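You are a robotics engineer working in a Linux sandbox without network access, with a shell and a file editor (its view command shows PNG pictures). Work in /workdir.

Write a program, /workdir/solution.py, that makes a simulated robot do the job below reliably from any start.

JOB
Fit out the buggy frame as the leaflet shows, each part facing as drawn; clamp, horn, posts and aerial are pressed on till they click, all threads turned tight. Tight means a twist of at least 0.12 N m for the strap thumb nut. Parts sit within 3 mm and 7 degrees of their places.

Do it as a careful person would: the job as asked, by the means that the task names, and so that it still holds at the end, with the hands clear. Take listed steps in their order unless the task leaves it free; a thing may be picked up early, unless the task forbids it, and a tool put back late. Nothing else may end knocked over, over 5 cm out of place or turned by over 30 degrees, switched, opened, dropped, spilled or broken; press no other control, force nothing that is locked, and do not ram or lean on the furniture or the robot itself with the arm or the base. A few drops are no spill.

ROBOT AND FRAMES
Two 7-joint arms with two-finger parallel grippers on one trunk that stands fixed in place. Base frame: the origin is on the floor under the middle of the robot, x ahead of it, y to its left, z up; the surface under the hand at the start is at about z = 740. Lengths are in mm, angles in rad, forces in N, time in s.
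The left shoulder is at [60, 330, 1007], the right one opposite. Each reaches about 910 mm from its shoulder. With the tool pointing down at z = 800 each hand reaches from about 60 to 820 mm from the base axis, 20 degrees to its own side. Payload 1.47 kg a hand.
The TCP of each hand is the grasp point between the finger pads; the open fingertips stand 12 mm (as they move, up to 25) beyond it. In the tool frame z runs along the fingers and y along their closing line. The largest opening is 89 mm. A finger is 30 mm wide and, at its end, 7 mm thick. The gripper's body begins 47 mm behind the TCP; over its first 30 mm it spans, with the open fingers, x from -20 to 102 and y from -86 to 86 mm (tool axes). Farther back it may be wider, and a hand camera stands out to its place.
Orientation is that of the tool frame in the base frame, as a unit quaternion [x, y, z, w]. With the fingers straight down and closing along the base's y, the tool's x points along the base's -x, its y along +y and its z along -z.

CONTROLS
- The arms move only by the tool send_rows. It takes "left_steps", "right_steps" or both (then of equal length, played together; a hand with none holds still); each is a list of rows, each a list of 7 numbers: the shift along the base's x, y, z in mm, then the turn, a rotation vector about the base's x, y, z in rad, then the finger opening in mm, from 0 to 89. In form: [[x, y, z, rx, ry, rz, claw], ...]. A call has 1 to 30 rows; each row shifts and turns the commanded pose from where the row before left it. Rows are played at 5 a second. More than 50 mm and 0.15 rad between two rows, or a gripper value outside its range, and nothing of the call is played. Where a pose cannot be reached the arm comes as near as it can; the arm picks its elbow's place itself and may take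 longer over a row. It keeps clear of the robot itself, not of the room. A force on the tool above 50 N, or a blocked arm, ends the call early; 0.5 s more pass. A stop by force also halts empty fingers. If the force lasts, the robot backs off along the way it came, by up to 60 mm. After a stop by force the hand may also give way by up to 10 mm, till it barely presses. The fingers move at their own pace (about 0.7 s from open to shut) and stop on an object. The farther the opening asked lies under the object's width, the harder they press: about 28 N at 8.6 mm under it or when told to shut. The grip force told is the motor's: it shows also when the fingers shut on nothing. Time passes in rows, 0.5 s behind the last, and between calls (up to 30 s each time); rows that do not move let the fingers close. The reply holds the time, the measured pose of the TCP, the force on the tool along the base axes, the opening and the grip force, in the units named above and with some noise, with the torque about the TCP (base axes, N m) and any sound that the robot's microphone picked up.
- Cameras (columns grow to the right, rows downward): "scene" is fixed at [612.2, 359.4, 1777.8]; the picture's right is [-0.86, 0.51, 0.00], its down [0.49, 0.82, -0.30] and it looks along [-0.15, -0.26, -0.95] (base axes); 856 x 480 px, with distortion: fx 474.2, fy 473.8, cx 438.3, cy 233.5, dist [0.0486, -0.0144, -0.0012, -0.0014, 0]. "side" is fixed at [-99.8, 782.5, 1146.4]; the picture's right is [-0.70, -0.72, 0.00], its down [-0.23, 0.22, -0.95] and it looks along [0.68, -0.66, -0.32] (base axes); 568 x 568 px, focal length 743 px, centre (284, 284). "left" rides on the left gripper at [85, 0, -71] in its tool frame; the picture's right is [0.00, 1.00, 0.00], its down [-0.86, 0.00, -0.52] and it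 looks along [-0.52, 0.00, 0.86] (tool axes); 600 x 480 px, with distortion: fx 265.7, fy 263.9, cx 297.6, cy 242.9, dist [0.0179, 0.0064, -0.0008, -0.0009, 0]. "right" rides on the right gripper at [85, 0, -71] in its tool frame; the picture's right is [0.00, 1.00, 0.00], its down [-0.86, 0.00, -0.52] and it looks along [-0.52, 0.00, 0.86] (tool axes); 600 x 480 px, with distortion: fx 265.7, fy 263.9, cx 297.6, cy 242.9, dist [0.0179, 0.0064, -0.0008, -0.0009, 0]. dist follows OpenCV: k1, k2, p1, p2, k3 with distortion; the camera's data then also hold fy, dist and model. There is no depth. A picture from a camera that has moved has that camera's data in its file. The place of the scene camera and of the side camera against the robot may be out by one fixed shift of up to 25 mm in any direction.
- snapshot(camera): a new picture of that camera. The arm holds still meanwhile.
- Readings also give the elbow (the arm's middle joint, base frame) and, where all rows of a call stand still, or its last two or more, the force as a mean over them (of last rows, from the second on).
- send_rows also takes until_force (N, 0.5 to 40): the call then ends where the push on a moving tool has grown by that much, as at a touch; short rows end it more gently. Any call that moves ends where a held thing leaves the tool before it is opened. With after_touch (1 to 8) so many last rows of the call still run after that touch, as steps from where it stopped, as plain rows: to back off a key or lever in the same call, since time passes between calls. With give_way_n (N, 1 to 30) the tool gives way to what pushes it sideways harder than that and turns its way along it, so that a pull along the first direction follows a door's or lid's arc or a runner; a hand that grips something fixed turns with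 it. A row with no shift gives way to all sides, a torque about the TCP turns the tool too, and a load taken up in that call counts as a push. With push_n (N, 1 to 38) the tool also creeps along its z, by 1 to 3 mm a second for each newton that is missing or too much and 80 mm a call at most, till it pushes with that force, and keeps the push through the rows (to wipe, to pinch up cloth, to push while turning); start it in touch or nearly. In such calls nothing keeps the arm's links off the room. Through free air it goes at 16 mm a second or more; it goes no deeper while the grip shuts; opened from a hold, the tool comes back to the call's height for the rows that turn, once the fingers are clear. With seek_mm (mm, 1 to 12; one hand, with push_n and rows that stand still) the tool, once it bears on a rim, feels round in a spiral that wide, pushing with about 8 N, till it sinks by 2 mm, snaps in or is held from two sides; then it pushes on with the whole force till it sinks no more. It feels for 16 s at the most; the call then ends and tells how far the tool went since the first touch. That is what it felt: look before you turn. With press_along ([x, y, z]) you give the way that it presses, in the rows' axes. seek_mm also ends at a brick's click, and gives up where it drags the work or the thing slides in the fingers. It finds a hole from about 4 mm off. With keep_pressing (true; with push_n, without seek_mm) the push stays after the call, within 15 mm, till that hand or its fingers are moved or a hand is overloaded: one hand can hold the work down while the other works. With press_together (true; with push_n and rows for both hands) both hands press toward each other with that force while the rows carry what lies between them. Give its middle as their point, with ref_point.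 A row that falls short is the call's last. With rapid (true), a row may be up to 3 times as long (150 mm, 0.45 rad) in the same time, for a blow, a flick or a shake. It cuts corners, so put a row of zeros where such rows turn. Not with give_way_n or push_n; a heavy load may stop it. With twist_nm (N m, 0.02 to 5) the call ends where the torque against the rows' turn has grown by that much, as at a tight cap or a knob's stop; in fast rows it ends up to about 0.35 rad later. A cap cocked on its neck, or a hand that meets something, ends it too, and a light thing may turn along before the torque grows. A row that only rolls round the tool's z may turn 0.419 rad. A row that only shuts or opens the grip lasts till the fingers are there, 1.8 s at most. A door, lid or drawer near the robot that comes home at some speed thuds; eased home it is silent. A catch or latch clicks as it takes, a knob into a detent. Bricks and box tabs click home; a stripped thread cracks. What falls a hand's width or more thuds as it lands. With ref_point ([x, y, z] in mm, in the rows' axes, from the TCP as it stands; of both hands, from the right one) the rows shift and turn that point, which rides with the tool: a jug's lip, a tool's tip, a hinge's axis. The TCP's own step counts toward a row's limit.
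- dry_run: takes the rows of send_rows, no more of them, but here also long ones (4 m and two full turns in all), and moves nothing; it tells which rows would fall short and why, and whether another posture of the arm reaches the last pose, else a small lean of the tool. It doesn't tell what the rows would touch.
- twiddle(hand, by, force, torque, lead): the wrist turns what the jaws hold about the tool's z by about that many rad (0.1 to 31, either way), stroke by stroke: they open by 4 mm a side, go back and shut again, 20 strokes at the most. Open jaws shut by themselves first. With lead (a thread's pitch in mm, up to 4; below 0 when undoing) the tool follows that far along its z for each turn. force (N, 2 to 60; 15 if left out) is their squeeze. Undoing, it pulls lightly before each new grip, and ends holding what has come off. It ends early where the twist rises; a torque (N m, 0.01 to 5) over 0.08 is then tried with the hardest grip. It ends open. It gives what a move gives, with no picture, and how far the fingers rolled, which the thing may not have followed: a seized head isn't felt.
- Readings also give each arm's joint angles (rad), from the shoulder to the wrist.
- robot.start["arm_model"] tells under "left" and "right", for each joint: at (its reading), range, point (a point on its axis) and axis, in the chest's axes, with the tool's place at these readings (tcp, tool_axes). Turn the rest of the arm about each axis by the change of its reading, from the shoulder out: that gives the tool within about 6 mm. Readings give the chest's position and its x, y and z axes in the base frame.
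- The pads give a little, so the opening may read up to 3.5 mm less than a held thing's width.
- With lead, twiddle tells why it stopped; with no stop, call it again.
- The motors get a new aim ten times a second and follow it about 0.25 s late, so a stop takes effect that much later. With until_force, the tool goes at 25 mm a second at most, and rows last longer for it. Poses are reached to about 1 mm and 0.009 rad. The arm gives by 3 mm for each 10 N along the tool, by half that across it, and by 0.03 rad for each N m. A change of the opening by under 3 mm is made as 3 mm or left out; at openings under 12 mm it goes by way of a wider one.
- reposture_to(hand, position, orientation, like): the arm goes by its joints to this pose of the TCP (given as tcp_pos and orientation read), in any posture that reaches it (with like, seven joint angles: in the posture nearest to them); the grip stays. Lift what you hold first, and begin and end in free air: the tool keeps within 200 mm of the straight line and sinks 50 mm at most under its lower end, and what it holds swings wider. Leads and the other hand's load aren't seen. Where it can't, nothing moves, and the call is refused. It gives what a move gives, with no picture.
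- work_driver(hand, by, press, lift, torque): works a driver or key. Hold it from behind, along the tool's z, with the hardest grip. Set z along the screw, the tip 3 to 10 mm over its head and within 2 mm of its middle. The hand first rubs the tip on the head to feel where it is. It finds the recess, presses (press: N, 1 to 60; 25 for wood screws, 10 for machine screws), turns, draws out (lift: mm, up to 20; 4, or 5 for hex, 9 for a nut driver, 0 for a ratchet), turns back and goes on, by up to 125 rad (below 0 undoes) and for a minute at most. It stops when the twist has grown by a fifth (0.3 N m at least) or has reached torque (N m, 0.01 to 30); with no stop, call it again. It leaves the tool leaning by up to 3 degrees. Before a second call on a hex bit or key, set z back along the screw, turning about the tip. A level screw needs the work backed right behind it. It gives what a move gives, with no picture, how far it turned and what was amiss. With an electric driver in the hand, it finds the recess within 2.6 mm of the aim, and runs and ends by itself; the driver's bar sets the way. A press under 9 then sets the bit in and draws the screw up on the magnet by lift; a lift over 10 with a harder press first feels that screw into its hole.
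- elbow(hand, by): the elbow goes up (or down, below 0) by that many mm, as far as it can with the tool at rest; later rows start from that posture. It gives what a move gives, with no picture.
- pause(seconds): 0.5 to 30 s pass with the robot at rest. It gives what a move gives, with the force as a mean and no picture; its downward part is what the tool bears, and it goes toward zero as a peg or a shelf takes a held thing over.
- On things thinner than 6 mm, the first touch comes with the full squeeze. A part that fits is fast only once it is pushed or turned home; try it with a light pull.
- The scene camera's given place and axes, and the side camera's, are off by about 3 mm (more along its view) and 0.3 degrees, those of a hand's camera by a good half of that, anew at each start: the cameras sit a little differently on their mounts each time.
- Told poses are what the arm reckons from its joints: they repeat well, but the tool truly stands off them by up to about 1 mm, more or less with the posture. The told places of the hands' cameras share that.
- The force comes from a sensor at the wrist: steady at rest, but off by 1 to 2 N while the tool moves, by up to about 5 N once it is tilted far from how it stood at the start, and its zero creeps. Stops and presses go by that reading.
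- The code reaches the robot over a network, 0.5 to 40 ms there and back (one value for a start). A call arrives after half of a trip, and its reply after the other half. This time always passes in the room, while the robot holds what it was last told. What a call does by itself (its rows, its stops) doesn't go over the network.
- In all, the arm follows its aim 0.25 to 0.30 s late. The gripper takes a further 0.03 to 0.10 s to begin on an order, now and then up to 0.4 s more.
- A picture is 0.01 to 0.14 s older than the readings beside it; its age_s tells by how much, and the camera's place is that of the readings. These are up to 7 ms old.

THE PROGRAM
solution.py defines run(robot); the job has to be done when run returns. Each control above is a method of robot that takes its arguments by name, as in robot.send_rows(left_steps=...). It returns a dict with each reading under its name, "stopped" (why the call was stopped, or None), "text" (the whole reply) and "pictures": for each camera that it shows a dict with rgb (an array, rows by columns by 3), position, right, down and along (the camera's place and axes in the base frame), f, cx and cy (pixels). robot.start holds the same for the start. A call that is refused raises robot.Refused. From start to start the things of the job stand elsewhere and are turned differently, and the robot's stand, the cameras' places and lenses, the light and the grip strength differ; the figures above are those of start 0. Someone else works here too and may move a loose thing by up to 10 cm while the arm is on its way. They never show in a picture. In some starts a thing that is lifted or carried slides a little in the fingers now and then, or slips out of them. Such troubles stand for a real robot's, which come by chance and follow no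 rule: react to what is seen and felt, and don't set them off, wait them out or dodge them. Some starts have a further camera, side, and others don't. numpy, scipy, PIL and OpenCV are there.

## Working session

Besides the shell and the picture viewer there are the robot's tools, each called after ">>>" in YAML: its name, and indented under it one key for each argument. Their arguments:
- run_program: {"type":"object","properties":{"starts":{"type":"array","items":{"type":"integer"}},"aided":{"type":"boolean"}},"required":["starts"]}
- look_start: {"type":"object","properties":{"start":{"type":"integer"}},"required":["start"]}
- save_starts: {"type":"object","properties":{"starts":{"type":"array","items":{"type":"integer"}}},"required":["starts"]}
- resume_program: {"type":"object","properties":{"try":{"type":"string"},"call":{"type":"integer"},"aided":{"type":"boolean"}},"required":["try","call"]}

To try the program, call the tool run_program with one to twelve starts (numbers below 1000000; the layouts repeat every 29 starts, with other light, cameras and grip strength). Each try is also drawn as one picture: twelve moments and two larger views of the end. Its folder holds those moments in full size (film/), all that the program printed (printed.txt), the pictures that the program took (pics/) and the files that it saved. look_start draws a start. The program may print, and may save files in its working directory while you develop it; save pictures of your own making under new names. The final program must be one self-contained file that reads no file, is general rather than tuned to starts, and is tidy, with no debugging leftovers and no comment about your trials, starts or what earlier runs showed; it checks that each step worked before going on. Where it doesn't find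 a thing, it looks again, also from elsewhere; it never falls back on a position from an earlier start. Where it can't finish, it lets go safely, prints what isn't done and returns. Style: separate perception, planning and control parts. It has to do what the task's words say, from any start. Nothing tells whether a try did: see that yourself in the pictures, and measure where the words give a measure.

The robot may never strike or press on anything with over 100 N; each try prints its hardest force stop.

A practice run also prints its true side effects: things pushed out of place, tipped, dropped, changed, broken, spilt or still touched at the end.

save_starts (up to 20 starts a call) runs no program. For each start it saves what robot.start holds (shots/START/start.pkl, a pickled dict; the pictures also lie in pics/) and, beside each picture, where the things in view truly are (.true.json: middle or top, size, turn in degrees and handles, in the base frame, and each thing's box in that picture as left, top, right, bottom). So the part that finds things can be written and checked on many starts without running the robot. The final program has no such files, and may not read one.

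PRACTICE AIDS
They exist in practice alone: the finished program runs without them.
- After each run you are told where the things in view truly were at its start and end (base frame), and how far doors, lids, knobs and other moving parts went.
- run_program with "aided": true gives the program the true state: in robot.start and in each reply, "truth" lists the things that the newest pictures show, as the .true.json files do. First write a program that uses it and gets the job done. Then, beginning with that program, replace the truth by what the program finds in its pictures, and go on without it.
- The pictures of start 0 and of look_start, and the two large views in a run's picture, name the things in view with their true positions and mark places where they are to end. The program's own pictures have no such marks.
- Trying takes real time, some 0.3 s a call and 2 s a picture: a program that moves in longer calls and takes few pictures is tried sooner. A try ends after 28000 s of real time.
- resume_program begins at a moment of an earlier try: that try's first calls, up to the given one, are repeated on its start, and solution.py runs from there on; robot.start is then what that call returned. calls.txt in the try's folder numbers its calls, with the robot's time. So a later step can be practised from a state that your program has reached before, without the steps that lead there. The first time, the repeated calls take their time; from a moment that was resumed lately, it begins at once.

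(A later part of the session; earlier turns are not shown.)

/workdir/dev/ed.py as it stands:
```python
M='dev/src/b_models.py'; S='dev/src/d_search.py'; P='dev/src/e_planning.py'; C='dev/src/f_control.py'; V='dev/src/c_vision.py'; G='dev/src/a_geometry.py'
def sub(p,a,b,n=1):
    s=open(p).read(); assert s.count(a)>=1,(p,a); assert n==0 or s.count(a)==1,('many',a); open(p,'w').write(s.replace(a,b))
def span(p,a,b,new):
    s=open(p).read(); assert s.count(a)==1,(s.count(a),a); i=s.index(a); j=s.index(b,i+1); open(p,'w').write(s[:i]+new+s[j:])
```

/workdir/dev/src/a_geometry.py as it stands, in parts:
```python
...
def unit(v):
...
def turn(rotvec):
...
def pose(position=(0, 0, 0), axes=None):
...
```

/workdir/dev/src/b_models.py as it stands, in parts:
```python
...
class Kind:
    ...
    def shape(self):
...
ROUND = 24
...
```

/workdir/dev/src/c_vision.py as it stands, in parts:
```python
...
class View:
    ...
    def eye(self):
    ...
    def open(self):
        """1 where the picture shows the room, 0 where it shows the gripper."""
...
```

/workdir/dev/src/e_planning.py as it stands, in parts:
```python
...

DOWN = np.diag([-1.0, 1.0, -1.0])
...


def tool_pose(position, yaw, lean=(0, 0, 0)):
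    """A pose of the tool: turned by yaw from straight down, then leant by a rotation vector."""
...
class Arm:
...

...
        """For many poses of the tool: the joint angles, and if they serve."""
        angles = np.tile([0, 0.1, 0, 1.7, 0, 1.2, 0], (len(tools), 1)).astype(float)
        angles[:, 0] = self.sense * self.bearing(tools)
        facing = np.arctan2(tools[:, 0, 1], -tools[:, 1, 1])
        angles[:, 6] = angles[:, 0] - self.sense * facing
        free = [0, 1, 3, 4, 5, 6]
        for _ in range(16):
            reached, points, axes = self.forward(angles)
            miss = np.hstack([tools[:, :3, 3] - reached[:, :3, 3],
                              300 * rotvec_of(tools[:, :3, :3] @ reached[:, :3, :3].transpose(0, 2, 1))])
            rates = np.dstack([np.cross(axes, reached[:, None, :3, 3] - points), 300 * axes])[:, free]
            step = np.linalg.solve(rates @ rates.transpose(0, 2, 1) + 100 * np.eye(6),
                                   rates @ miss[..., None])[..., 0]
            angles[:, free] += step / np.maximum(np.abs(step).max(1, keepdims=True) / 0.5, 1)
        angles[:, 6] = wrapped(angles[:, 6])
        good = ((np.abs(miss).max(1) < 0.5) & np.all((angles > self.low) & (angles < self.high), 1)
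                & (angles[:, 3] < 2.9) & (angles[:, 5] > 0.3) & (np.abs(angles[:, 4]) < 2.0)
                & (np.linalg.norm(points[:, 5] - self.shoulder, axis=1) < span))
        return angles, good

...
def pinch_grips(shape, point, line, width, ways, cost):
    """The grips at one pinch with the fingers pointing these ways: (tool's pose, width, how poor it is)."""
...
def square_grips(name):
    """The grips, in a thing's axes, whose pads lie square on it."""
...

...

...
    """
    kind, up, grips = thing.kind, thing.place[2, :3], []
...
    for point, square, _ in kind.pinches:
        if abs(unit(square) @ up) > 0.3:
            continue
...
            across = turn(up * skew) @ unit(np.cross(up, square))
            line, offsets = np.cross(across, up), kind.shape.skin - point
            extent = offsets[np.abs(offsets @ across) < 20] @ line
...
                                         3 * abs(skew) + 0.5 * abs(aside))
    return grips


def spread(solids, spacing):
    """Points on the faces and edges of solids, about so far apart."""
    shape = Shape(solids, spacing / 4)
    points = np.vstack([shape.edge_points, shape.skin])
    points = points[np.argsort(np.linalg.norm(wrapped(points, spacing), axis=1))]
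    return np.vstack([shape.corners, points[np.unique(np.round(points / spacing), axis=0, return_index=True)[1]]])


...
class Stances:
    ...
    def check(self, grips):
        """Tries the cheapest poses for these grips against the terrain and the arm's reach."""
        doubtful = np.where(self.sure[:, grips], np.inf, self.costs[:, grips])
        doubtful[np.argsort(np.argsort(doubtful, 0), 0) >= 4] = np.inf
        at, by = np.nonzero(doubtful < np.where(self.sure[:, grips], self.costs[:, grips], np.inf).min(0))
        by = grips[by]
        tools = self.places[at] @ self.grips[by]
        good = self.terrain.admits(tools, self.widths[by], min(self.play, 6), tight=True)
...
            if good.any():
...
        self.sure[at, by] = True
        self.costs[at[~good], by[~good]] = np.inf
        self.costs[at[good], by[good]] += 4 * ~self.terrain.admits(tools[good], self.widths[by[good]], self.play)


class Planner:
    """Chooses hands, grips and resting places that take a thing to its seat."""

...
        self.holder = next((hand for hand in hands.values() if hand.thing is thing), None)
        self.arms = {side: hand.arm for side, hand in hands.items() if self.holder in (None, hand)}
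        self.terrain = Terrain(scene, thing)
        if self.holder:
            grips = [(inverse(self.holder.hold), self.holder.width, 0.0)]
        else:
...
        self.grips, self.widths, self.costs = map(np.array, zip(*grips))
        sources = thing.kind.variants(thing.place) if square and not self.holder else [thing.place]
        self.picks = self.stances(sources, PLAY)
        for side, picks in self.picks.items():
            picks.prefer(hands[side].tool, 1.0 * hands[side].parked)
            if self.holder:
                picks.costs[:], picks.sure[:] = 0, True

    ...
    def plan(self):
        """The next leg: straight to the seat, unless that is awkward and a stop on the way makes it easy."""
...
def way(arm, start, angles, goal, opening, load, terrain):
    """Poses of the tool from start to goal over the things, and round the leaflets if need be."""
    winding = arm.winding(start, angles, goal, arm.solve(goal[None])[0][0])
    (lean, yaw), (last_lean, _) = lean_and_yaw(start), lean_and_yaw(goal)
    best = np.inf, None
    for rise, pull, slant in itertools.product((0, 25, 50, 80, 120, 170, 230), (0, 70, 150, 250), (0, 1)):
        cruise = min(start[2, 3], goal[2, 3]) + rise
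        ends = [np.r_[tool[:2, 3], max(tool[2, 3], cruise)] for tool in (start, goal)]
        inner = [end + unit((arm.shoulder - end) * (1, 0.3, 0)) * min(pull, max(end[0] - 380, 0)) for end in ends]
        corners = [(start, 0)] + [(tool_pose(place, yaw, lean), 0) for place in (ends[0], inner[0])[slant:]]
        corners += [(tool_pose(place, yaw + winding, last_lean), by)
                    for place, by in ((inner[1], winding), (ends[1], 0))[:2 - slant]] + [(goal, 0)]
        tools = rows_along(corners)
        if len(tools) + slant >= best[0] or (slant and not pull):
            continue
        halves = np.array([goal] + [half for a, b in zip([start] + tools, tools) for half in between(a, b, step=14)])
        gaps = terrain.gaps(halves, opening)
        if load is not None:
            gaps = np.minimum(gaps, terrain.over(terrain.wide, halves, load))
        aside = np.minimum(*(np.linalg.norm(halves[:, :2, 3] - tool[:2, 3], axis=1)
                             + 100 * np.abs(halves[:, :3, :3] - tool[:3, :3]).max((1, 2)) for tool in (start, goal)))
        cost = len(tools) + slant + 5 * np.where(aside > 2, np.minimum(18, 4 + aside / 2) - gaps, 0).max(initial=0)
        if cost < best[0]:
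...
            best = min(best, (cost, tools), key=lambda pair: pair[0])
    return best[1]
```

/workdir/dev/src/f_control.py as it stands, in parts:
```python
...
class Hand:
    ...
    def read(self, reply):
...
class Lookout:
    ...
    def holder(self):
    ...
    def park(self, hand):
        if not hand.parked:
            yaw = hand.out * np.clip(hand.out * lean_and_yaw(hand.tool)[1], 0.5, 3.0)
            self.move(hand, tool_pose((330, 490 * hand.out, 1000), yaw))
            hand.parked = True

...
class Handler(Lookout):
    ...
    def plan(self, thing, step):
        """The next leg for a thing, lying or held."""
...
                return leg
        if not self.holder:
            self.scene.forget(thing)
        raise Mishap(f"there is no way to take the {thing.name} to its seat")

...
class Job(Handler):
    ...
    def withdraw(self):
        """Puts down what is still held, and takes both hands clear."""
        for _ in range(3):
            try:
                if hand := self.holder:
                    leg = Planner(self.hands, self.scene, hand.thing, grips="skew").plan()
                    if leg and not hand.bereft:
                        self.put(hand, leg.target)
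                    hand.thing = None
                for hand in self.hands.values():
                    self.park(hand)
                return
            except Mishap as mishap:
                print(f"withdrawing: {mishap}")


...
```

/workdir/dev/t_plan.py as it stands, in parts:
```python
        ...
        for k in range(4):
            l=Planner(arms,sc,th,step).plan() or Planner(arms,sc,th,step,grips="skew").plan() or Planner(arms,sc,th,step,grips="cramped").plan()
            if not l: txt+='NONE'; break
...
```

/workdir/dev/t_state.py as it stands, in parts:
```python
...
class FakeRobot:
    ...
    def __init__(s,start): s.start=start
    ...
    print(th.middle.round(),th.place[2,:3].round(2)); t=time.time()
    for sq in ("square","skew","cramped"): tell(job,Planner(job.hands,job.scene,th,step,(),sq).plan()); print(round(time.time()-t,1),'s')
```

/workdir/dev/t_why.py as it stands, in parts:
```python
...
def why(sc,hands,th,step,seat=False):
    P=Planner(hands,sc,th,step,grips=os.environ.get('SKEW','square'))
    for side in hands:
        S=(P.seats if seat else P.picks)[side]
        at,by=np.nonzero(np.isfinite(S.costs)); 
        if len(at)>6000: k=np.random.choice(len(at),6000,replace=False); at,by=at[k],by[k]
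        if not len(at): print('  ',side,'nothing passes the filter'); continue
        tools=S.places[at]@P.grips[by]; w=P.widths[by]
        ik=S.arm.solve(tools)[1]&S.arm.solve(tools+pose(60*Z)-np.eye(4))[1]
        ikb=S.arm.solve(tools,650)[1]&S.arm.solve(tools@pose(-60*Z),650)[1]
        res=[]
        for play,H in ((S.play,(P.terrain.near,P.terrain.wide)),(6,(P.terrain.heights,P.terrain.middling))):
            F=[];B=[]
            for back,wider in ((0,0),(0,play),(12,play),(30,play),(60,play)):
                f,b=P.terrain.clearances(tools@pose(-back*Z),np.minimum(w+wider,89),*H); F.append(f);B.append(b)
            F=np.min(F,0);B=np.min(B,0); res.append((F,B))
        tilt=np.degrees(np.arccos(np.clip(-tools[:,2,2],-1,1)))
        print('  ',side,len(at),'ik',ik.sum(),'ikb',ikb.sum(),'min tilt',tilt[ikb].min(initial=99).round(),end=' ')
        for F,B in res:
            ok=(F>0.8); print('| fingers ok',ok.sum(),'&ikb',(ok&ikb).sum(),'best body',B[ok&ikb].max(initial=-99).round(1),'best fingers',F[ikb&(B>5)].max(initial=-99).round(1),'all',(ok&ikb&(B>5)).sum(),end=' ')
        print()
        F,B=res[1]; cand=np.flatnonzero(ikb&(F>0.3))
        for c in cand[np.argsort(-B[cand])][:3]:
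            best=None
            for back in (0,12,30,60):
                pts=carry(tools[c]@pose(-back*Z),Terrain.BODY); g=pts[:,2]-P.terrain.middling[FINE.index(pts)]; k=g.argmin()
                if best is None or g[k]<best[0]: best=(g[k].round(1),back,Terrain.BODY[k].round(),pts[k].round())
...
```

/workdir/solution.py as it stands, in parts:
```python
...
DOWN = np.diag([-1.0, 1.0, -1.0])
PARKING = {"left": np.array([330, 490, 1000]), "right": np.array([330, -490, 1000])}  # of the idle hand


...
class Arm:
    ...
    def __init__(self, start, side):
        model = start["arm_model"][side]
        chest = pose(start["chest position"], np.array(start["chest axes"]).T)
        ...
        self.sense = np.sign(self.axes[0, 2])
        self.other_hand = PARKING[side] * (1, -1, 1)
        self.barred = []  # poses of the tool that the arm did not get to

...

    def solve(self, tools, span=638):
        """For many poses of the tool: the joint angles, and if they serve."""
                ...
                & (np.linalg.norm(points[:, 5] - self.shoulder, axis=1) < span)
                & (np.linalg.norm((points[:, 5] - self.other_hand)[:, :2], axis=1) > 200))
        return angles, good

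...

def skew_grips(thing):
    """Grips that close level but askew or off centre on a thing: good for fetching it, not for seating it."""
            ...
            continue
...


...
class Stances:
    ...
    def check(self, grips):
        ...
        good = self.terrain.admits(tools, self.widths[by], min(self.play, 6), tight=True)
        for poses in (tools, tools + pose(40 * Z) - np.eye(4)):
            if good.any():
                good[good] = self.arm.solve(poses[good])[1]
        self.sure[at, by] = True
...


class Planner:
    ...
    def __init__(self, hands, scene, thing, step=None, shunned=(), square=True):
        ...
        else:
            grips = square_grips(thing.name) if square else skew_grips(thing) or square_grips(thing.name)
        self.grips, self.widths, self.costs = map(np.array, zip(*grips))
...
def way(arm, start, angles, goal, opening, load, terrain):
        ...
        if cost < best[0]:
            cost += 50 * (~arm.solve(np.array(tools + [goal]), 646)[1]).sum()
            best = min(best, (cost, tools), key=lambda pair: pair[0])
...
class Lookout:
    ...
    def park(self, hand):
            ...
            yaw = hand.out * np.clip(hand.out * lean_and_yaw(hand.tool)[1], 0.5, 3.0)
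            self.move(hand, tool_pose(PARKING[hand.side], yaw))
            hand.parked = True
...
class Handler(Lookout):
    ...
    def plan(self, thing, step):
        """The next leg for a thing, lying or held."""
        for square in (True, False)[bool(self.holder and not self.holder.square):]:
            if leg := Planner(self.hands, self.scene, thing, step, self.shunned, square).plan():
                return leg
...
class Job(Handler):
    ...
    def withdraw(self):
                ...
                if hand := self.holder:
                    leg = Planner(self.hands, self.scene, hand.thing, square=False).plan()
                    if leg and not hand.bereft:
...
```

```bash
cd /workdir; cat > /tmp/e.py <<'EOF'
exec(open('dev/ed.py').read())
sub(P,'''PARKING = {"left": np.array([330, 490, 1000]), "right": np.array([330, -490, 1000])}  # of the idle hand
''','')
sub(P,'''        self.other_hand = PARKING[side] * (1, -1, 1)
''','')
sub(P,'''< span)
                & (np.linalg.norm((points[:, 5] - self.other_hand)[:, :2], axis=1) > 200))''','''< span))''')
sub(C,'tool_pose(PARKING[hand.side], yaw)','tool_pose((330, 490 * hand.out, 1000), yaw)')
sub(P,'''        for poses in (tools, tools + pose(40 * Z) - np.eye(4)):
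            if good.any():
                good[good] = self.arm.solve(poses[good])[1]''','''        for poses, span in ((tools, SPAN), (tools + pose(40 * Z) - np.eye(4), SPAN), (tools @ pose(-60 * Z), SPAN + 8)):
            if good.any():
                good[good] = self.arm.solve(poses[good], span)[1]''')
sub(P,'def solve(self, tools, span=638):','def solve(self, tools, span=SPAN):')
sub(P,'[goal]), 646)','[goal]), SPAN + 8)')
sub(P,'''DOWN = np.diag([-1.0, 1.0, -1.0])
''','''DOWN = np.diag([-1.0, 1.0, -1.0])
SPAN = 638  # how far the wrist is taken from the shoulder, a little short of the stretched arm
''')
span(P,'def skew_grips(thing):','def spread(','''def skew_grips(thing, cramped):
    """Grips that close askew on a thing as it lies: good for fetching it, not for seating it.

    For a cramped place they are also off centre, and close not quite level.
    """
    kind, up, grips = thing.kind, thing.place[2, :3], []
    shifts = list(itertools.product((0, 9, -9, 17, -17), (0, 0.2, -0.2))) if cramped else [(0, 0)]
    for point, square, _ in kind.pinches:
        if abs(unit(square) @ up) > 0.3:
            continue
        most = 90 if kind.turns == ROUND and abs(up[2]) > 0.9 else 45
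        for skew in np.radians(np.arange(-most, most + 1, 7.5)):
            across = turn(up * skew) @ unit(np.cross(up, square))
            line, offsets = np.cross(across, up), kind.shape.skin - point
            extent = offsets[np.abs(offsets @ across) < 20] @ line
            ways = turn(np.outer(np.radians(np.arange(-60, 61, 10 if cramped else 5)), line)) @ -up
            for aside, roll in shifts:
                width, rolled = np.ptp(extent) + 2 * abs(aside), turn(across * roll)
                middle = point + line * (aside + (extent.max() + extent.min()) / 2) + up * abs(roll) * (width / 2 + 7)
                if width < 80 and abs(roll) * width < 7:
                    grips += pinch_grips(kind.shape, middle, rolled @ line, width, ways @ rolled.T,
                                         3 * abs(skew) + 0.5 * abs(aside))
    return grips


''')
span(P,'    def __init__(self, hands, scene, thing, step=None','        self.holder = next','''    def __init__(self, hands, scene, thing, step=None, shunned=(), grips="square"):
        """shunned are poses of the tool that went wrong before; grips is "square", "skew" or "cramped"."""
        self.scene, self.thing, self.step, self.shunned = scene, thing, step, shunned
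        self.square = square = grips == "square"
''')
sub(P,'square_grips(thing.name) if square else skew_grips(thing) or square_grips(thing.name)','([] if square else skew_grips(thing, grips == "cramped")) or square_grips(thing.name)')
sub(C,'''        for square in (True, False)[bool(self.holder and not self.holder.square):]:
            if leg := Planner(self.hands, self.scene, thing, step, self.shunned, square).plan():''','''        for grips in ("square", "skew", "cramped")[bool(self.holder and not self.holder.square):]:
            if leg := Planner(self.hands, self.scene, thing, step, self.shunned, grips).plan():''')
sub(C,'hand.thing, square=False).plan()','hand.thing, grips="skew").plan()')
sub('dev/t_state.py','for sq in (True,False)','for sq in ("square","skew","cramped")')
sub('dev/t_why.py',"square=not os.environ.get('SKEW')","grips=os.environ.get('SKEW','square')")
sub('dev/t_plan.py',"Planner(arms,sc,th,step,square=False).plan()",'Planner(arms,sc,th,step,grips="skew").plan() or Planner(arms,sc,th,step,grips="cramped").plan()')
EOF
python3 /tmp/e.py; cd dev; export OMP_NUM_THREADS=1 OPENBLAS_NUM_THREADS=1; timeout 200 python3 t_state.py 030_start128/state5 6 | head -4;  timeout 200 python3 t_state.py 030_start131/state4 5; cat t_all.py | head -30
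```

```text
[296. 256. 748.] [-1.  0.  0.]
right w 59.6 cost 17.5 last False square True
    [293. 266. 762.] z [-0.  0. -1.] x [-0.24  0.97  0.  ] [ 1.2   0.83  0.    1.44  0.    0.88 -0.61] [ True]
    [325.  98. 762.] z [ 0.  0. -1.] x [1. 0. 0.] [ 1.02  0.44  0.    2.11 -0.    0.59  1.02] [ True]
[ 766. -255.  746.] [ 0.99  0.15 -0.  ]
None
1.2 s
None
2.5 s
right w 23.2 cost 13.8 last False square False
    [ 759. -254.  773.] z [ 0.37 -0.13 -0.92] x [-0.58  0.74 -0.34] [ 0.13  0.83  0.    1.53 -0.4   0.46 -1.81] [ True]
    [376.  -7. 773.] z [ 0.31 -0.24 -0.92] x [-0.32  0.89 -0.34] [ 0.93  0.31  0.    2.28 -0.68  0.67 -0.46] [ True]
6.5 s
from lib import *
STATE={}
for f in sorted(glob.glob('/workdir/runs/02[3-5]_start*/stateS.pkl')):
    STATE[int(f.split('start')[1].split('/')[0])%29]=f[len('/workdir/runs/'):-4]
def load_layout(s):
    d=pickle.load(open(f'out/scene{s%29}.pkl','rb')); sc=Scene.__new__(Scene); sc.__dict__.update(d); sc.things=[Thing(*t) for t in d['things']]
    st=pickle.load(open(f'shots/{s%29}/start.pkl','rb'))
    R=type('R',(),{'start':st})
    return sc,{h:Hand(R,h) for h in ('left','right')}
if __name__=='__main__':
  for s in range(29):
    sc,h=load_layout(s); T=truth(s); f=sc.named('frame')[0]
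    print(s,f.place[:2,3].round(),round(np.degrees(yaw_of(f.place))),'missing',sc.missing(),[n for n in ('rack','cradle') if not sc.named(n)],'|'.join(f'{t.name} {t.score:.2f} {off_truth(t,T)}' for t in sc.things if t.score<0.55 or (t.name in TRUE and float(off_truth(t,T))>5)))
```

```bash
cd /workdir; export OMP_NUM_THREADS=1 OPENBLAS_NUM_THREADS=1; (timeout 560 python3 dev/t_plan.py x $(seq 0 14) > out/p1.txt 2>&1 &  timeout 560 python3 dev/t_plan.py x $(seq 15 28) > out/p2.txt 2>&1; wait); cat out/p1.txt out/p2.txt | cut -c1-330
```

```text
0 5 horn l32:0/67(12)l14:0/0(1) | clamp l60:20/70(8)l60:0/0(0) | nut r22:10/10(6)l22:0/0(1)
1 4 horn l32:0/67(12)r14:0/0(1) | clamp r60:40/50(7)l60:0/0(-0) | nut r22:10/10(5)l22:0/0(1)
2 3 motor l36:25/20(7) | horn r32:0/67(12)r14:0/0(1) | clamp l60:60/30(13)
3 5 horn r32:0/0(23)l32:0/67(12)l14:0/0(2) | clamp l60:20/70(8)l60:0/0(0) | nut l22:0/0(4)l22:0/0(1) | nut r22:10/10(5)l22:0/0(1)
4 4 horn r32:0/67(13)r14:0/0(1) | clamp l60:20/70(8)l60:0/0(-0) | nut r22:10/10(5)r22:0/0(1)
5 4 horn r32:40/40(24)l32:0/67(12)r14:0/0(2) | clamp l60:50/40(7)l60:0/0(0)
6 3 motor MISSING | horn r32:0/67(13)r14:0/0(2) | clamp l60:20/70(8)l60:0/0(0)
7 8 horn r16:41/41(17)*r32:0/67(13)l14:10/10(3) 6s | clamp l60:60/30(12) | tall stay r5:10/10(1)l5:0/0(0)
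8 5 receiver l36:30/30(6)*r30:0/0(1) | horn r32:60/8(12)r14:0/0(2) | clamp l60:0/0(18)l60:50/40(8)r60:0/0(0)
9 4 horn r14:1/1(20)l32:0/67(12)r14:0/0(1) | clamp l60:60/30(13)
10 3 horn l32:50/17(22)r14:0/0(2) | clamp l60:20/70(8)l60:0/0(0) | buffer l41:10/10(10)
11 4 horn r32:0/67(12)r14:0/0(1) | clamp l60:10/10(20)l60:50/40(8)r60:0/0(0) | buffer r41:10/10(8)
12 4 horn l32:0/67(11)r14:0/0(1) | clamp r60:0/0(17)r60:50/40(7)r60:0/0(0) | nut l22:10/10(5)l22:0/0(1)
13 3 horn l32:0/67(12)r14:0/0(1) | clamp l60:20/70(8)l60:0/0(0)
14 4 horn r32:0/67(11)r14:0/0(1) | clamp l60:20/70(7)l60:0/0(-0) | nut r22:10/10(5)r22:0/0(1)
```

```bash
cd /workdir; cat out/p2.txt | cut -c1-300; ls out/scene*.pkl | wc -l; pgrep -fa t_plan
```

```text
29
```

```bash
cd /workdir; export OMP_NUM_THREADS=1 OPENBLAS_NUM_THREADS=1; (V=1 timeout 100 python3 dev/t_plan.py x 15 > out/p1.txt 2>&1; echo rc $? >> out/p1.txt) &  timeout 200 python3 dev/t_plan.py x $(seq 16 28) > out/p2.txt 2>&1; echo rc $?; wait; cat out/p1.txt out/p2.txt | cut -c1-250
```

```text
rc 0
servo r20:0/0(-0) 0.4
receiver l30:10/10(4) 0.3
controller l32:0/0(1) 0.2
motor l36:0/0(1) 0.2
pack r46:0/0(2) 0.3
rc 124
16 7 horn r14:1/1(23)r32:0/67(11)r14:0/0(1) | clamp l66:25/25(7)*l60:50/40(7)r60:0/0(-0)
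17 4 horn r14:1/1(23)l32:0/67(13)r14:10/10(3) | clamp l60:60/30(12)
18 4 motor l36:25/20(8) | horn r14:0/0(8) | clamp l60:0/0(17)l60:50/40(8)l60:0/0(0) | nut r22:10/10(5)r22:0/0(1)
19 5 horn r32:0/0(23)l32:0/67(12)r14:0/0(1) | clamp l60:40/50(7)l60:0/0(-0) | nut r22:0/0(4)l22:0/0(1)
20 4 horn l32:0/67(11)r14:0/0(2) | clamp l60:20/70(7)l60:0/0(-0)
21 4 horn r14:1/1(20)r32:0/67(12)r14:0/0(1) | clamp l60:60/30(12) | nut r22:10/10(6)l22:0/0(1)
22 4 servo l20:20/20(5)r20:10/10(2) | horn r32:0/67(12)r14:0/0(1) | clamp l60:60/30(12) | nut r22:0/0(4)r22:0/0(1)
23 4 horn r14:9/9(22)r32:0/67(12)r14:0/0(1) | clamp l60:60/30(12)
24 6 motor l36:20/20(6)l36:0/0(2) | horn r32:0/67(12)r14:0/0(3) | clamp l60:60/30(13) | buffer l41:0/0(2)r41:0/0(2) | nut r22:35/35(9)*l22:0/0(1)
25 4 horn r32:0/67(12)r14:0/0(1) | clamp r60:30/60(7)r60:0/0(-0) | nut l22:0/0(3)r22:0/0(1)
26 3 horn l32:0/67(12)l14:0/0(1) | clamp l60:30/60(7)l60:0/0(-0)
27 4 horn l32:20/20(26)l32:0/67(15)r14:10/10(3) | clamp r60:60/30(12)
28 3 servo MISSING | horn r32:0/67(12)l14:0/0(1) | clamp r60:20/70(7)l60:0/0(-0)
```

```bash
cd /workdir; ls dev dev/src; wc -l dev/src/*; cat dev/src/e_planning.py
```

```text
dev:
__pycache__
ba.py
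both.sh
build.sh
dims.py
ed.py
ex.py
exp1.py
f_control_old.txt
geo.py
hook.py
joint.py
lg.sh
lib.py
mont.py
ortho.py
par.py
show.py
src
t1.py
t2.py
t3.py
t_all.py
t_conf.py
t_finger.py
t_flip.py
t_frame.py
t_hand.py
t_held.py
t_leaf.py
t_map.py
t_motor.py
t_plan.py
t_refit.py
t_round.py
t_slides.py
t_state.py
t_stock.py
t_why.py
x_dry.py
x_press.py

dev/src:
a_geometry.py
b_models.py
c_vision.py
d_search.py
e_planning.py
f_control.py
   215 dev/src/a_geometry.py
   250 dev/src/b_models.py
   280 dev/src/c_vision.py
   446 dev/src/d_search.py
   447 dev/src/e_planning.py
   644 dev/src/f_control.py
  2282 total
# ======================================================================================
# Planning
# ======================================================================================

DOWN = np.diag([-1.0, 1.0, -1.0])
SPAN = 638  # how far the wrist is taken from the shoulder, a little short of the stretched arm


def tool_pose(position, yaw, lean=(0, 0, 0)):
    """A pose of the tool: turned by yaw from straight down, then leant by a rotation vector."""
    return pose(position, turn(lean) @ turn(Z * yaw) @ DOWN)


def lean_and_yaw(tool):
    across = np.cross(-Z, tool[:3, 2])
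    lean = unit(across) * np.arccos(np.clip(-tool[2, 2], -1, 1))
    return lean, yaw_of(turn(-lean) @ tool[:3, :3] @ DOWN)


class Arm:
    """The kinematics of one arm, in the postures that keep its elbow up."""

    def __init__(self, start, side):
        model = start["arm_model"][side]
        chest = pose(start["chest position"], np.array(start["chest axes"]).T)
        self.at = np.array(model["at"])
        self.low, self.high = (np.array(model["range"]) + [0.12, -0.12]).T
        self.points = carry(chest, model["point"])
        self.axes = unit(np.array(model["axis"]) @ chest[:3, :3].T)
        self.tool = chest @ pose(model["tcp"], np.array(model["tool_axes"]).T)
        self.shoulder = self.points[0]
        self.sense = np.sign(self.axes[0, 2])
        self.barred = []  # poses of the tool that the arm did not get to

    def forward(self, angles):
        """For many postures the tool's pose, and a point on each joint's axis and that axis."""
        moved = np.tile(np.eye(4), (len(angles), 1, 1))
        points, axes = [], []
        for point, axis, by in zip(self.points, self.axes, (angles - self.at).T):
            points.append(moved[:, :3, :3] @ point + moved[:, :3, 3])
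            axes.append(moved[:, :3, :3] @ axis)
            step = np.tile(np.eye(4), (len(angles), 1, 1))
            step[:, :3, :3] = turn(np.outer(by, axis))
            step[:, :3, 3] = point - step[:, :3, :3] @ point
            moved = moved @ step
        return moved @ self.tool, np.stack(points, 1), np.stack(axes, 1)

    def bearing(self, tools):
        """The direction from the shoulder to the wrist."""
        wrist = tools[..., :3, 3] - 250 * tools[..., :3, 2] - self.shoulder
        return np.arctan2(wrist[..., 1], wrist[..., 0])

    def solve(self, tools, span=SPAN):
        """For many poses of the tool: the joint angles, and if they serve."""
        angles = np.tile([0, 0.1, 0, 1.7, 0, 1.2, 0], (len(tools), 1)).astype(float)
        angles[:, 0] = self.sense * self.bearing(tools)
        facing = np.arctan2(tools[:, 0, 1], -tools[:, 1, 1])
        angles[:, 6] = angles[:, 0] - self.sense * facing
        free = [0, 1, 3, 4, 5, 6]
        for _ in range(16):
            reached, points, axes = self.forward(angles)
            miss = np.hstack([tools[:, :3, 3] - reached[:, :3, 3],
                              300 * rotvec_of(tools[:, :3, :3] @ reached[:, :3, :3].transpose(0, 2, 1))])
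            rates = np.dstack([np.cross(axes, reached[:, None, :3, 3] - points), 300 * axes])[:, free]
            step = np.linalg.solve(rates @ rates.transpose(0, 2, 1) + 100 * np.eye(6),
                                   rates @ miss[..., None])[..., 0]
            angles[:, free] += step / np.maximum(np.abs(step).max(1, keepdims=True) / 0.5, 1)
        angles[:, 6] = wrapped(angles[:, 6])
        good = ((np.abs(miss).max(1) < 0.5) & np.all((angles > self.low) & (angles < self.high), 1)
                & (angles[:, 3] < 2.9) & (angles[:, 5] > 0.3) & (np.abs(angles[:, 4]) < 2.0)
                & (np.linalg.norm(points[:, 5] - self.shoulder, axis=1) < span))
        return angles, good

    def misgivings(self, tools):
        """A cost for poses near those that the arm did not get to."""
        costs = np.zeros(tools.shape[:-2])
        for barred in self.barred:
            off = np.abs(tools - barred)
            costs += (off[..., :3, 3].max(-1) < 70) * np.where(off[..., :3, :3].max((-1, -2)) < 0.25, 25, 4)
        return costs

    def winding(self, start, angles, goal, goal_angles):
        """The change of yaw from start to goal that keeps the last joint within its range."""
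        rough = (self.sense * (angles[6] - goal_angles[6])
                 + wrapped(self.bearing(goal) - self.bearing(start)))
        return rough + wrapped(lean_and_yaw(goal)[1] - lean_and_yaw(start)[1] - rough)


def between(start, goal, winding=None, step=40.0):
    """Poses of the tool, one for each row, that lead evenly from start to goal."""
    (lean, yaw), (last_lean, last_yaw) = lean_and_yaw(start), lean_and_yaw(goal)
    winding = wrapped(last_yaw - yaw) if winding is None else winding
    shift, tilt = goal[:3, 3] - start[:3, 3], last_lean - lean
    swing = np.hypot(winding, np.linalg.norm(tilt)) + 0.5 * np.linalg.norm(tilt)
    count = int(np.ceil(max(np.linalg.norm(shift) / step, swing / 0.14) - 1e-4))
    return [tool_pose(start[:3, 3] + k * shift, yaw + k * winding, lean + k * tilt)
            for k in np.arange(1, count + 1) / max(count, 1)]


PLAY = 12    # how much wider than a thing the fingers come to it
RELEASE = 4  # and leave it


def pinch_grips(shape, point, line, width, ways, cost):
    """The grips at one pinch with the fingers pointing these ways: (tool's pose, width, how poor it is)."""
    skin = shape.skin[::len(shape.skin) // 400 + 1]
    for along, side in itertools.product(ways, (1, -1)):
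        axes = np.array([np.cross(side * line, along), side * line, along]).T
        local = (skin - point) @ axes
        wide = local[np.abs(local[:, 1]) > width / 2 + 0.8]
        for depth, offset in itertools.product((4.5, 6, 7.5, 11), (0, 6, -6, 9, -9, 11, -11)):
            tcp = np.array([offset, 0, depth - fingertip(width)])
            if np.any((np.abs(wide[:, 0] - offset) < 17.5) & (wide[:, 2] < depth + 1.5)):
                continue
            behind = local[local[:, 2] < tcp[2] - 40] - tcp
            if min(part.distance(behind, 6).min(initial=6) for part in (PALM, CASING)) >= 6:
                shallow = max(8 - min(depth - 1.8, 14.4 - abs(offset)), 0)
                yield pose(point + axes @ tcp, axes), width, cost + 0.5 * shallow + 0.05 * abs(offset) - 0.02 * depth


@functools.cache
def square_grips(name):
    """The grips, in a thing's axes, whose pads lie square on it."""
    kind, grips = KINDS[name], []
    for number, (point, line, width) in enumerate(kind.pinches):
        line = unit(line)
        ways = turn(np.outer(np.radians(np.arange(0, 360, 10)), line)) @ (-Z if abs(line[2]) < 0.9 else X)
        grips += pinch_grips(kind.shape, point, line, width, ways, number)
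    return grips


def skew_grips(thing, cramped):
    """Grips that close askew on a thing as it lies: good for fetching it, not for seating it.

    For a cramped place they are also off centre, and close not quite level.
    """
    kind, up, grips = thing.kind, thing.place[2, :3], []
    shifts = list(itertools.product((0, 9, -9, 17, -17), (0, 0.2, -0.2))) if cramped else [(0, 0)]
    for point, square, _ in kind.pinches:
        if abs(unit(square) @ up) > 0.3:
            continue
        most = 90 if kind.turns == ROUND and abs(up[2]) > 0.9 else 45
        for skew in np.radians(np.arange(-most, most + 1, 7.5)):
            across = turn(up * skew) @ unit(np.cross(up, square))
            line, offsets = np.cross(across, up), kind.shape.skin - point
            extent = offsets[np.abs(offsets @ across) < 20] @ line
            ways = turn(np.outer(np.radians(np.arange(-60, 61, 10 if cramped else 5)), line)) @ -up
            for aside, roll in shifts:
                width, rolled = np.ptp(extent) + 2 * abs(aside), turn(across * roll)
                middle = point + line * (aside + (extent.max() + extent.min()) / 2) + up * abs(roll) * (width / 2 + 7)
                if width < 80 and abs(roll) * width < 7:
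                    grips += pinch_grips(kind.shape, middle, rolled @ line, width, ways @ rolled.T,
                                         3 * abs(skew) + 0.5 * abs(aside))
    return grips


def spread(solids, spacing):
    """Points on the faces and edges of solids, about so far apart."""
    shape = Shape(solids, spacing / 4)
    points = np.vstack([shape.edge_points, shape.skin])
    points = points[np.argsort(np.linalg.norm(wrapped(points, spacing), axis=1))]
    return np.vstack([shape.corners, points[np.unique(np.round(points / spacing), axis=0, return_index=True)[1]]])


class Terrain:
    """The heights of all that the gripper has to keep clear of."""

    FINGERS = np.vstack([FINGER.corners, FINGER.edge_points[::3]])
    LINKS = spread(LINK.solids, 12)
    BODY = spread(PALM.solids + CASING.solids + [peg("white", 0, 0, -290, -185, 55, sides=12)], 12)

    def __init__(self, scene, *without):
        unknown = cv2.resize(scene.unknown, FINE.size[::-1], interpolation=cv2.INTER_NEAREST)
        self.heights = np.maximum(FINE.heights(scene.bodies(*without), scene.level), unknown)
        self.near, self.middling, self.wide = (cv2.dilate(self.heights, np.ones((size, size), np.uint8))
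                                               for size in (3, 7, 17))

    @staticmethod
    def over(heights, tools, points):
        """For each pose of the tool, how high its lowest point is over the heights."""
        points = points @ tools[:, :3, :3].transpose(0, 2, 1) + tools[:, None, :3, 3]
        return (points[..., 2] - heights[FINE.index(points)]).min(1)

    def clearances(self, tools, openings, for_fingers, for_body):
        """How far the fingers, and the rest of the gripper, are over the heights given for them."""
        openings = np.broadcast_to(openings, len(tools))
        tips = np.c_[0 * openings, openings / 2, fingertip(openings)][:, None]
        fingers, links = (np.hstack([points + tips, (points + tips) * (1, -1, 1)])
                          for points in (self.FINGERS, self.LINKS))
        return (self.over(for_fingers, tools, fingers),
                np.minimum(self.over(for_body, tools, links), self.over(for_body, tools, self.BODY)))

    def gaps(self, tools, opening):
        """How far the whole gripper is over all that is near it."""
        return np.minimum(*self.clearances(tools, opening, self.wide, self.wide))

    def admits(self, tools, widths, play, tight=False):
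        """Whether the gripper can close at these poses, and come there with its fingers opened by play."""
        heights, spare = ((self.heights, self.middling), 0.3) if tight else ((self.near, self.wide), 1.0)
        good = np.ones(len(tools), bool)
        for back, wider in ((0, 0), (0, play), (12, play), (30, play), (60, play)):
            some = np.flatnonzero(good)
            fingers, body = self.clearances(tools[some] @ pose(-back * Z), np.minimum(widths[some] + wider, 89),
                                            *heights)
            good[some] = (fingers > 0.8 * spare) & (body > 5 * spare)
        return good

    def room(self, tool, width):
        """By how much the fingers can open round a thing at this pose; 0 if they hardly can."""
        return next((play for play in (PLAY, 8, 6, RELEASE)
                     if self.admits(tool[None], np.array([width]), play, tight=True)), 0)


@dataclass
class Leg:
    """One pick and put: by which hand, with which grip, and from and to which poses of the thing."""
    side: str
    grip: np.ndarray
    width: float
    source: np.ndarray
    target: np.ndarray
    cost: float
    square: bool
    last: bool = True


class Stances:
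    """For one arm and each grip, the best of some poses of a thing; closely checked only on demand."""

    def __init__(self, planner, side, places, play, extra=0.0, seating=False):
        self.arm, self.places, self.play = planner.arms[side], np.array(places), play
        self.terrain, self.grips, self.widths = planner.terrain, planner.grips, planner.widths
        tools = self.places[:, None] @ planner.grips
        tilt = np.arccos(np.clip(-tools[..., 2, 2], -1, 1))
        roll = np.abs(tools[..., 2, 1])
        span = np.linalg.norm(tools[..., :3, 3] - 250 * tools[..., :3, 2] - self.arm.shoulder, axis=-1)
        lowest = (tools[..., 2, 3] + fingertip(planner.widths) * tools[..., 2, 2] - 13.5 * np.abs(tools[..., 2, 0])
                  - planner.widths / 2 * roll)
        good = ((tilt < 1.25) & (tools[..., 2, 0] > -0.7) & (span < 730) & (span > 170)
                & (lowest > planner.scene.level))
        slant = tilt + 2 * roll
        costs = 3 * slant + seating * (2 * slant + 20 * np.maximum(slant - 0.36, 0)) + np.reshape(extra, (-1, 1))
        costs += np.maximum(span - 640, 0) / 60 + np.maximum(300 - span, 0) / 40 + self.arm.misgivings(tools)
        self.costs = np.where(good, costs, np.inf)
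        self.sure = np.zeros(self.costs.shape, bool)
        for failed in planner.shunned:
            off = np.abs(tools - failed)
            self.costs += 3 * ((off[..., :3, 3].max(-1) < 30) & (off[..., :3, :3].max((-1, -2)) < 0.25))

    def prefer(self, tool, extra):
        """Makes those poses cheaper that are turned like the tool."""
        self.costs += extra + 0.25 * (3 - np.einsum("pij,gjk,ik->pg", self.places[:, :3, :3],
                                                    self.grips[:, :3, :3], tool[:3, :3], optimize=True))

    def check(self, grips):
        """Tries the cheapest poses for these grips against the terrain and the arm's reach."""
        doubtful = np.where(self.sure[:, grips], np.inf, self.costs[:, grips])
        doubtful[np.argsort(np.argsort(doubtful, 0), 0) >= 4] = np.inf
        at, by = np.nonzero(doubtful < np.where(self.sure[:, grips], self.costs[:, grips], np.inf).min(0))
        by = grips[by]
        tools = self.places[at] @ self.grips[by]
        good = self.terrain.admits(tools, self.widths[by], min(self.play, 6), tight=True)
        for poses, span in ((tools, SPAN), (tools + pose(40 * Z) - np.eye(4), SPAN), (tools @ pose(-60 * Z), SPAN + 8)):
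            if good.any():
                good[good] = self.arm.solve(poses[good], span)[1]
        self.sure[at, by] = True
        self.costs[at[~good], by[~good]] = np.inf
        self.costs[at[good], by[good]] += 4 * ~self.terrain.admits(tools[good], self.widths[by[good]], self.play)


class Planner:
    """Chooses hands, grips and resting places that take a thing to its seat."""

    def __init__(self, hands, scene, thing, step=None, shunned=(), grips="square"):
        """shunned are poses of the tool that went wrong before; grips is "square", "skew" or "cramped"."""
        self.scene, self.thing, self.step, self.shunned = scene, thing, step, shunned
        self.square = square = grips == "square"
        self.holder = next((hand for hand in hands.values() if hand.thing is thing), None)
        self.arms = {side: hand.arm for side, hand in hands.items() if self.holder in (None, hand)}
        self.terrain = Terrain(scene, thing)
        if self.holder:
            grips = [(inverse(self.holder.hold), self.holder.width, 0.0)]
        else:
            grips = ([] if square else skew_grips(thing, grips == "cramped")) or square_grips(thing.name)
        self.grips, self.widths, self.costs = map(np.array, zip(*grips))
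        sources = thing.kind.variants(thing.place) if square and not self.holder else [thing.place]
        self.picks = self.stances(sources, PLAY)
        for side, picks in self.picks.items():
            picks.prefer(hands[side].tool, 1.0 * hands[side].parked)
            if self.holder:
                picks.costs[:], picks.sure[:] = 0, True

    def stances(self, *details):
        return {side: Stances(self, side, *details) for side in self.arms}

    def seats(self):
        """The stances at the seat; a nut has to be held on the tool's axis to be turned."""
        seats = self.stances(self.thing.kind.variants(self.scene.seat(self.step)), RELEASE, 0, True)
        if self.step.fastening == "thread":
            off_axis = np.linalg.norm(self.grips[:, :2, 3] + 15 * self.grips[:, :2, 2], axis=1)
            for stances in seats.values():
                stances.costs[:, (self.grips[:, 2, 2] > -0.997) | (off_axis > 2)] = np.inf
        return seats

    def leg(self, picks, puts):
        """The cheapest leg from one of the picks to one of the puts."""
        while True:
            totals = {side: self.costs + picks[side].costs.min(0) + puts[side].costs.min(0) for side in self.arms}
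            side = min(totals, key=lambda side: totals[side].min())
            order = np.argsort(totals[side])[:min(40, np.isfinite(totals[side]).sum())]
            if not len(order):
                return None
            ends = picks[side], puts[side]
            chosen = [end.costs[:, order[0]].argmin() for end in ends]
            doubtful = [end for end, at in zip(ends, chosen) if not end.sure[at, order[0]]]
            if not doubtful:
                source, target = (end.places[at] for end, at in zip(ends, chosen))
                return Leg(side, self.grips[order[0]], self.widths[order[0]], source, target,
                           totals[side][order[0]], self.square)
            doubtful[0].check(order)

    def spots(self):
        """Some free places on the table, the handiest first."""
        scene = self.scene
        free = scene.bare * ROUGH.shrunk(scene.top, 12) * (scene.unknown <= scene.level)
        free[ROUGH.heights(scene.bodies(self.thing), scene.level) > scene.level] = 0
        room = cv2.distanceTransform(free, cv2.DIST_L2, 5) * ROUGH.cell - max(self.thing.kind.shape.radius, 22)
        bound = scene.seat(self.step)[1, 3] if self.step else self.thing.middle[1]
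        handy = np.array([420.0, 0.7 * bound + 0.3 * self.thing.middle[1]])
        costs = np.where(room > 8, np.linalg.norm(ROUGH.centres - handy, axis=-1) + 10 * np.maximum(30 - room, 0),
                         np.inf)
        for _ in range(5):
            if np.isfinite(costs.min()):
                spot = ROUGH.centres[np.unravel_index(costs.argmin(), costs.shape)]
                costs[ROUGH.around(spot, 70) > 0] = np.inf
                yield spot

    def relay(self):
        """A leg to a place on the table from which the seat is easier to reach."""
        kind, level, fallback = self.thing.kind, self.scene.level, None
        yaws = np.arange(12) * np.pi / 6
        for down in sorted(kind.rests, key=lambda down: unit(down) @ self.step.seat[2, :3]):
            stands = kind.stands if np.array_equal(down, -Z) and kind.stands else [(down, 0, 0)]
            for spot in self.spots():
                puts = self.stances([kind.resting(tipped, *spot, level + drop, yaw)
                                     for yaw in yaws for tipped, drop, _ in stands],
                                    RELEASE, [cost for _ in yaws for _, _, cost in stands])
                while leg := self.leg(self.picks, puts):
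                    leg.last, fallback = False, fallback or leg
                    if self.holder:
                        return leg
                    number = np.abs(puts[leg.side].places - leg.target).sum((1, 2)).argmin() // len(stands)
                    rested = kind.resting(down, *spot, level, yaws[number])
                    if onward := self.leg(self.stances(kind.variants(rested), PLAY), self.seats):
                        leg.cost += onward.cost
                        return leg
                    for put in puts.values():
                        put.costs[number * len(stands):(number + 1) * len(stands)] = np.inf
        if fallback:
            fallback.cost = np.inf
        return fallback

    def fetch(self):
        """A leg that brings the thing to a handy place on the table, with the same side down."""
        kind, down = self.thing.kind, self.thing.down
        for spot in self.spots():
            ways = list(itertools.product((0, 4, 12) if self.holder else (0,), np.arange(8) * np.pi / 4))
            puts = [kind.resting(down, *spot, self.scene.level + drop, yaw) for drop, yaw in ways]
            if leg := self.leg(self.picks, self.stances(puts, RELEASE, [2 * drop for drop, _ in ways])):
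                leg.last = False
                return leg
        return None

    def plan(self):
        """The next leg: straight to the seat, unless that is awkward and a stop on the way makes it easy."""
        if not self.square:
            return self.fetch()
        direct = self.leg(self.picks, self.seats)
        if direct and direct.cost < (25 if self.holder else 13):
            return direct
        relay = self.relay()
        return direct if direct and (not relay or direct.cost < relay.cost + 2) else relay


def vantage(hands, terrain, point, distance, earlier):
    """The handiest side and pose of the tool to see a point from, other than from earlier places."""
    best = np.inf, None, None
    for hand in hands:
        outward = unit(np.cross(point - hand.arm.shoulder, Z))
        tools = np.array([tool_pose(point, yaw, lean * outward) for yaw in np.arange(12) * np.pi / 6
                          for lean in (0, 0.3, 0.6)])
        eyes = point - distance * tools[:, :3, :3] @ unit((-0.35, 0, 1))
        tools[:, :3, 3] = eyes - tools[:, :3, :3] @ hand.camera.mount[:3, 3]
        sights = point + np.linspace(0.3, 1, 12)[:, None, None] * (eyes - point)
        angles, good = hand.arm.solve(tools)
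        good &= terrain.gaps(tools, 89) > 20
        good &= np.all(sights[..., 2] > terrain.heights[FINE.index(sights)], 0)
        costs = np.abs(angles - hand.angles).max(1) + hand.parked + 6 * (1 + tools[:, 2, 2])
        costs += hand.arm.misgivings(tools)
        for eye in earlier:
            costs += 12 * np.maximum(0.6 - np.linalg.norm(unit(eyes - point) - unit(eye - point), axis=1), 0)
        costs[~good] = np.inf
        best = min(best, (costs.min(), hand, tools[costs.argmin()]), key=lambda choice: choice[0])
    return best[1:]


def over_crown(arm, crown):
    """The steepest pose of the tool in reach that has the near end of the shut fingertips on a point."""
    reach = crown - arm.shoulder
    tools = np.array([tool_pose(crown, np.arctan2(reach[1], reach[0]), lean * unit(np.cross(reach, Z)))
                      @ pose((-10, 0, 0.7 - fingertip(0))) for lean in np.arange(0, 0.6, 0.05)])
    return tools[arm.solve(tools + pose(40 * Z) - np.eye(4))[1].argmax()]


def rows_along(corners):
    """Poses of the tool, one for each row, through corners given as (pose, change of yaw to it)."""
    return [tool for (start, _), (goal, winding) in zip(corners, corners[1:])
            for tool in between(start, goal, winding)]


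def way(arm, start, angles, goal, opening, load, terrain):
    """Poses of the tool from start to goal over the things, and round the leaflets if need be."""
    winding = arm.winding(start, angles, goal, arm.solve(goal[None])[0][0])
    (lean, yaw), (last_lean, _) = lean_and_yaw(start), lean_and_yaw(goal)
    best = np.inf, None
    for rise, pull, slant in itertools.product((0, 25, 50, 80, 120, 170, 230), (0, 70, 150, 250), (0, 1)):
        cruise = min(start[2, 3], goal[2, 3]) + rise
        ends = [np.r_[tool[:2, 3], max(tool[2, 3], cruise)] for tool in (start, goal)]
        inner = [end + unit((arm.shoulder - end) * (1, 0.3, 0)) * min(pull, max(end[0] - 380, 0)) for end in ends]
        corners = [(start, 0)] + [(tool_pose(place, yaw, lean), 0) for place in (ends[0], inner[0])[slant:]]
        corners += [(tool_pose(place, yaw + winding, last_lean), by)
                    for place, by in ((inner[1], winding), (ends[1], 0))[:2 - slant]] + [(goal, 0)]
        tools = rows_along(corners)
        if len(tools) + slant >= best[0] or (slant and not pull):
            continue
        halves = np.array([goal] + [half for a, b in zip([start] + tools, tools) for half in between(a, b, step=14)])
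        gaps = terrain.gaps(halves, opening)
        if load is not None:
            gaps = np.minimum(gaps, terrain.over(terrain.wide, halves, load))
        aside = np.minimum(*(np.linalg.norm(halves[:, :2, 3] - tool[:2, 3], axis=1)
                             + 100 * np.abs(halves[:, :3, :3] - tool[:3, :3]).max((1, 2)) for tool in (start, goal)))
        cost = len(tools) + slant + 5 * np.where(aside > 2, np.minimum(18, 4 + aside / 2) - gaps, 0).max(initial=0)
        if cost < best[0]:
            cost += 50 * (~arm.solve(np.array(tools + [goal]), SPAN + 8)[1]).sum()
            best = min(best, (cost, tools), key=lambda pair: pair[0])
    return best[1]
```

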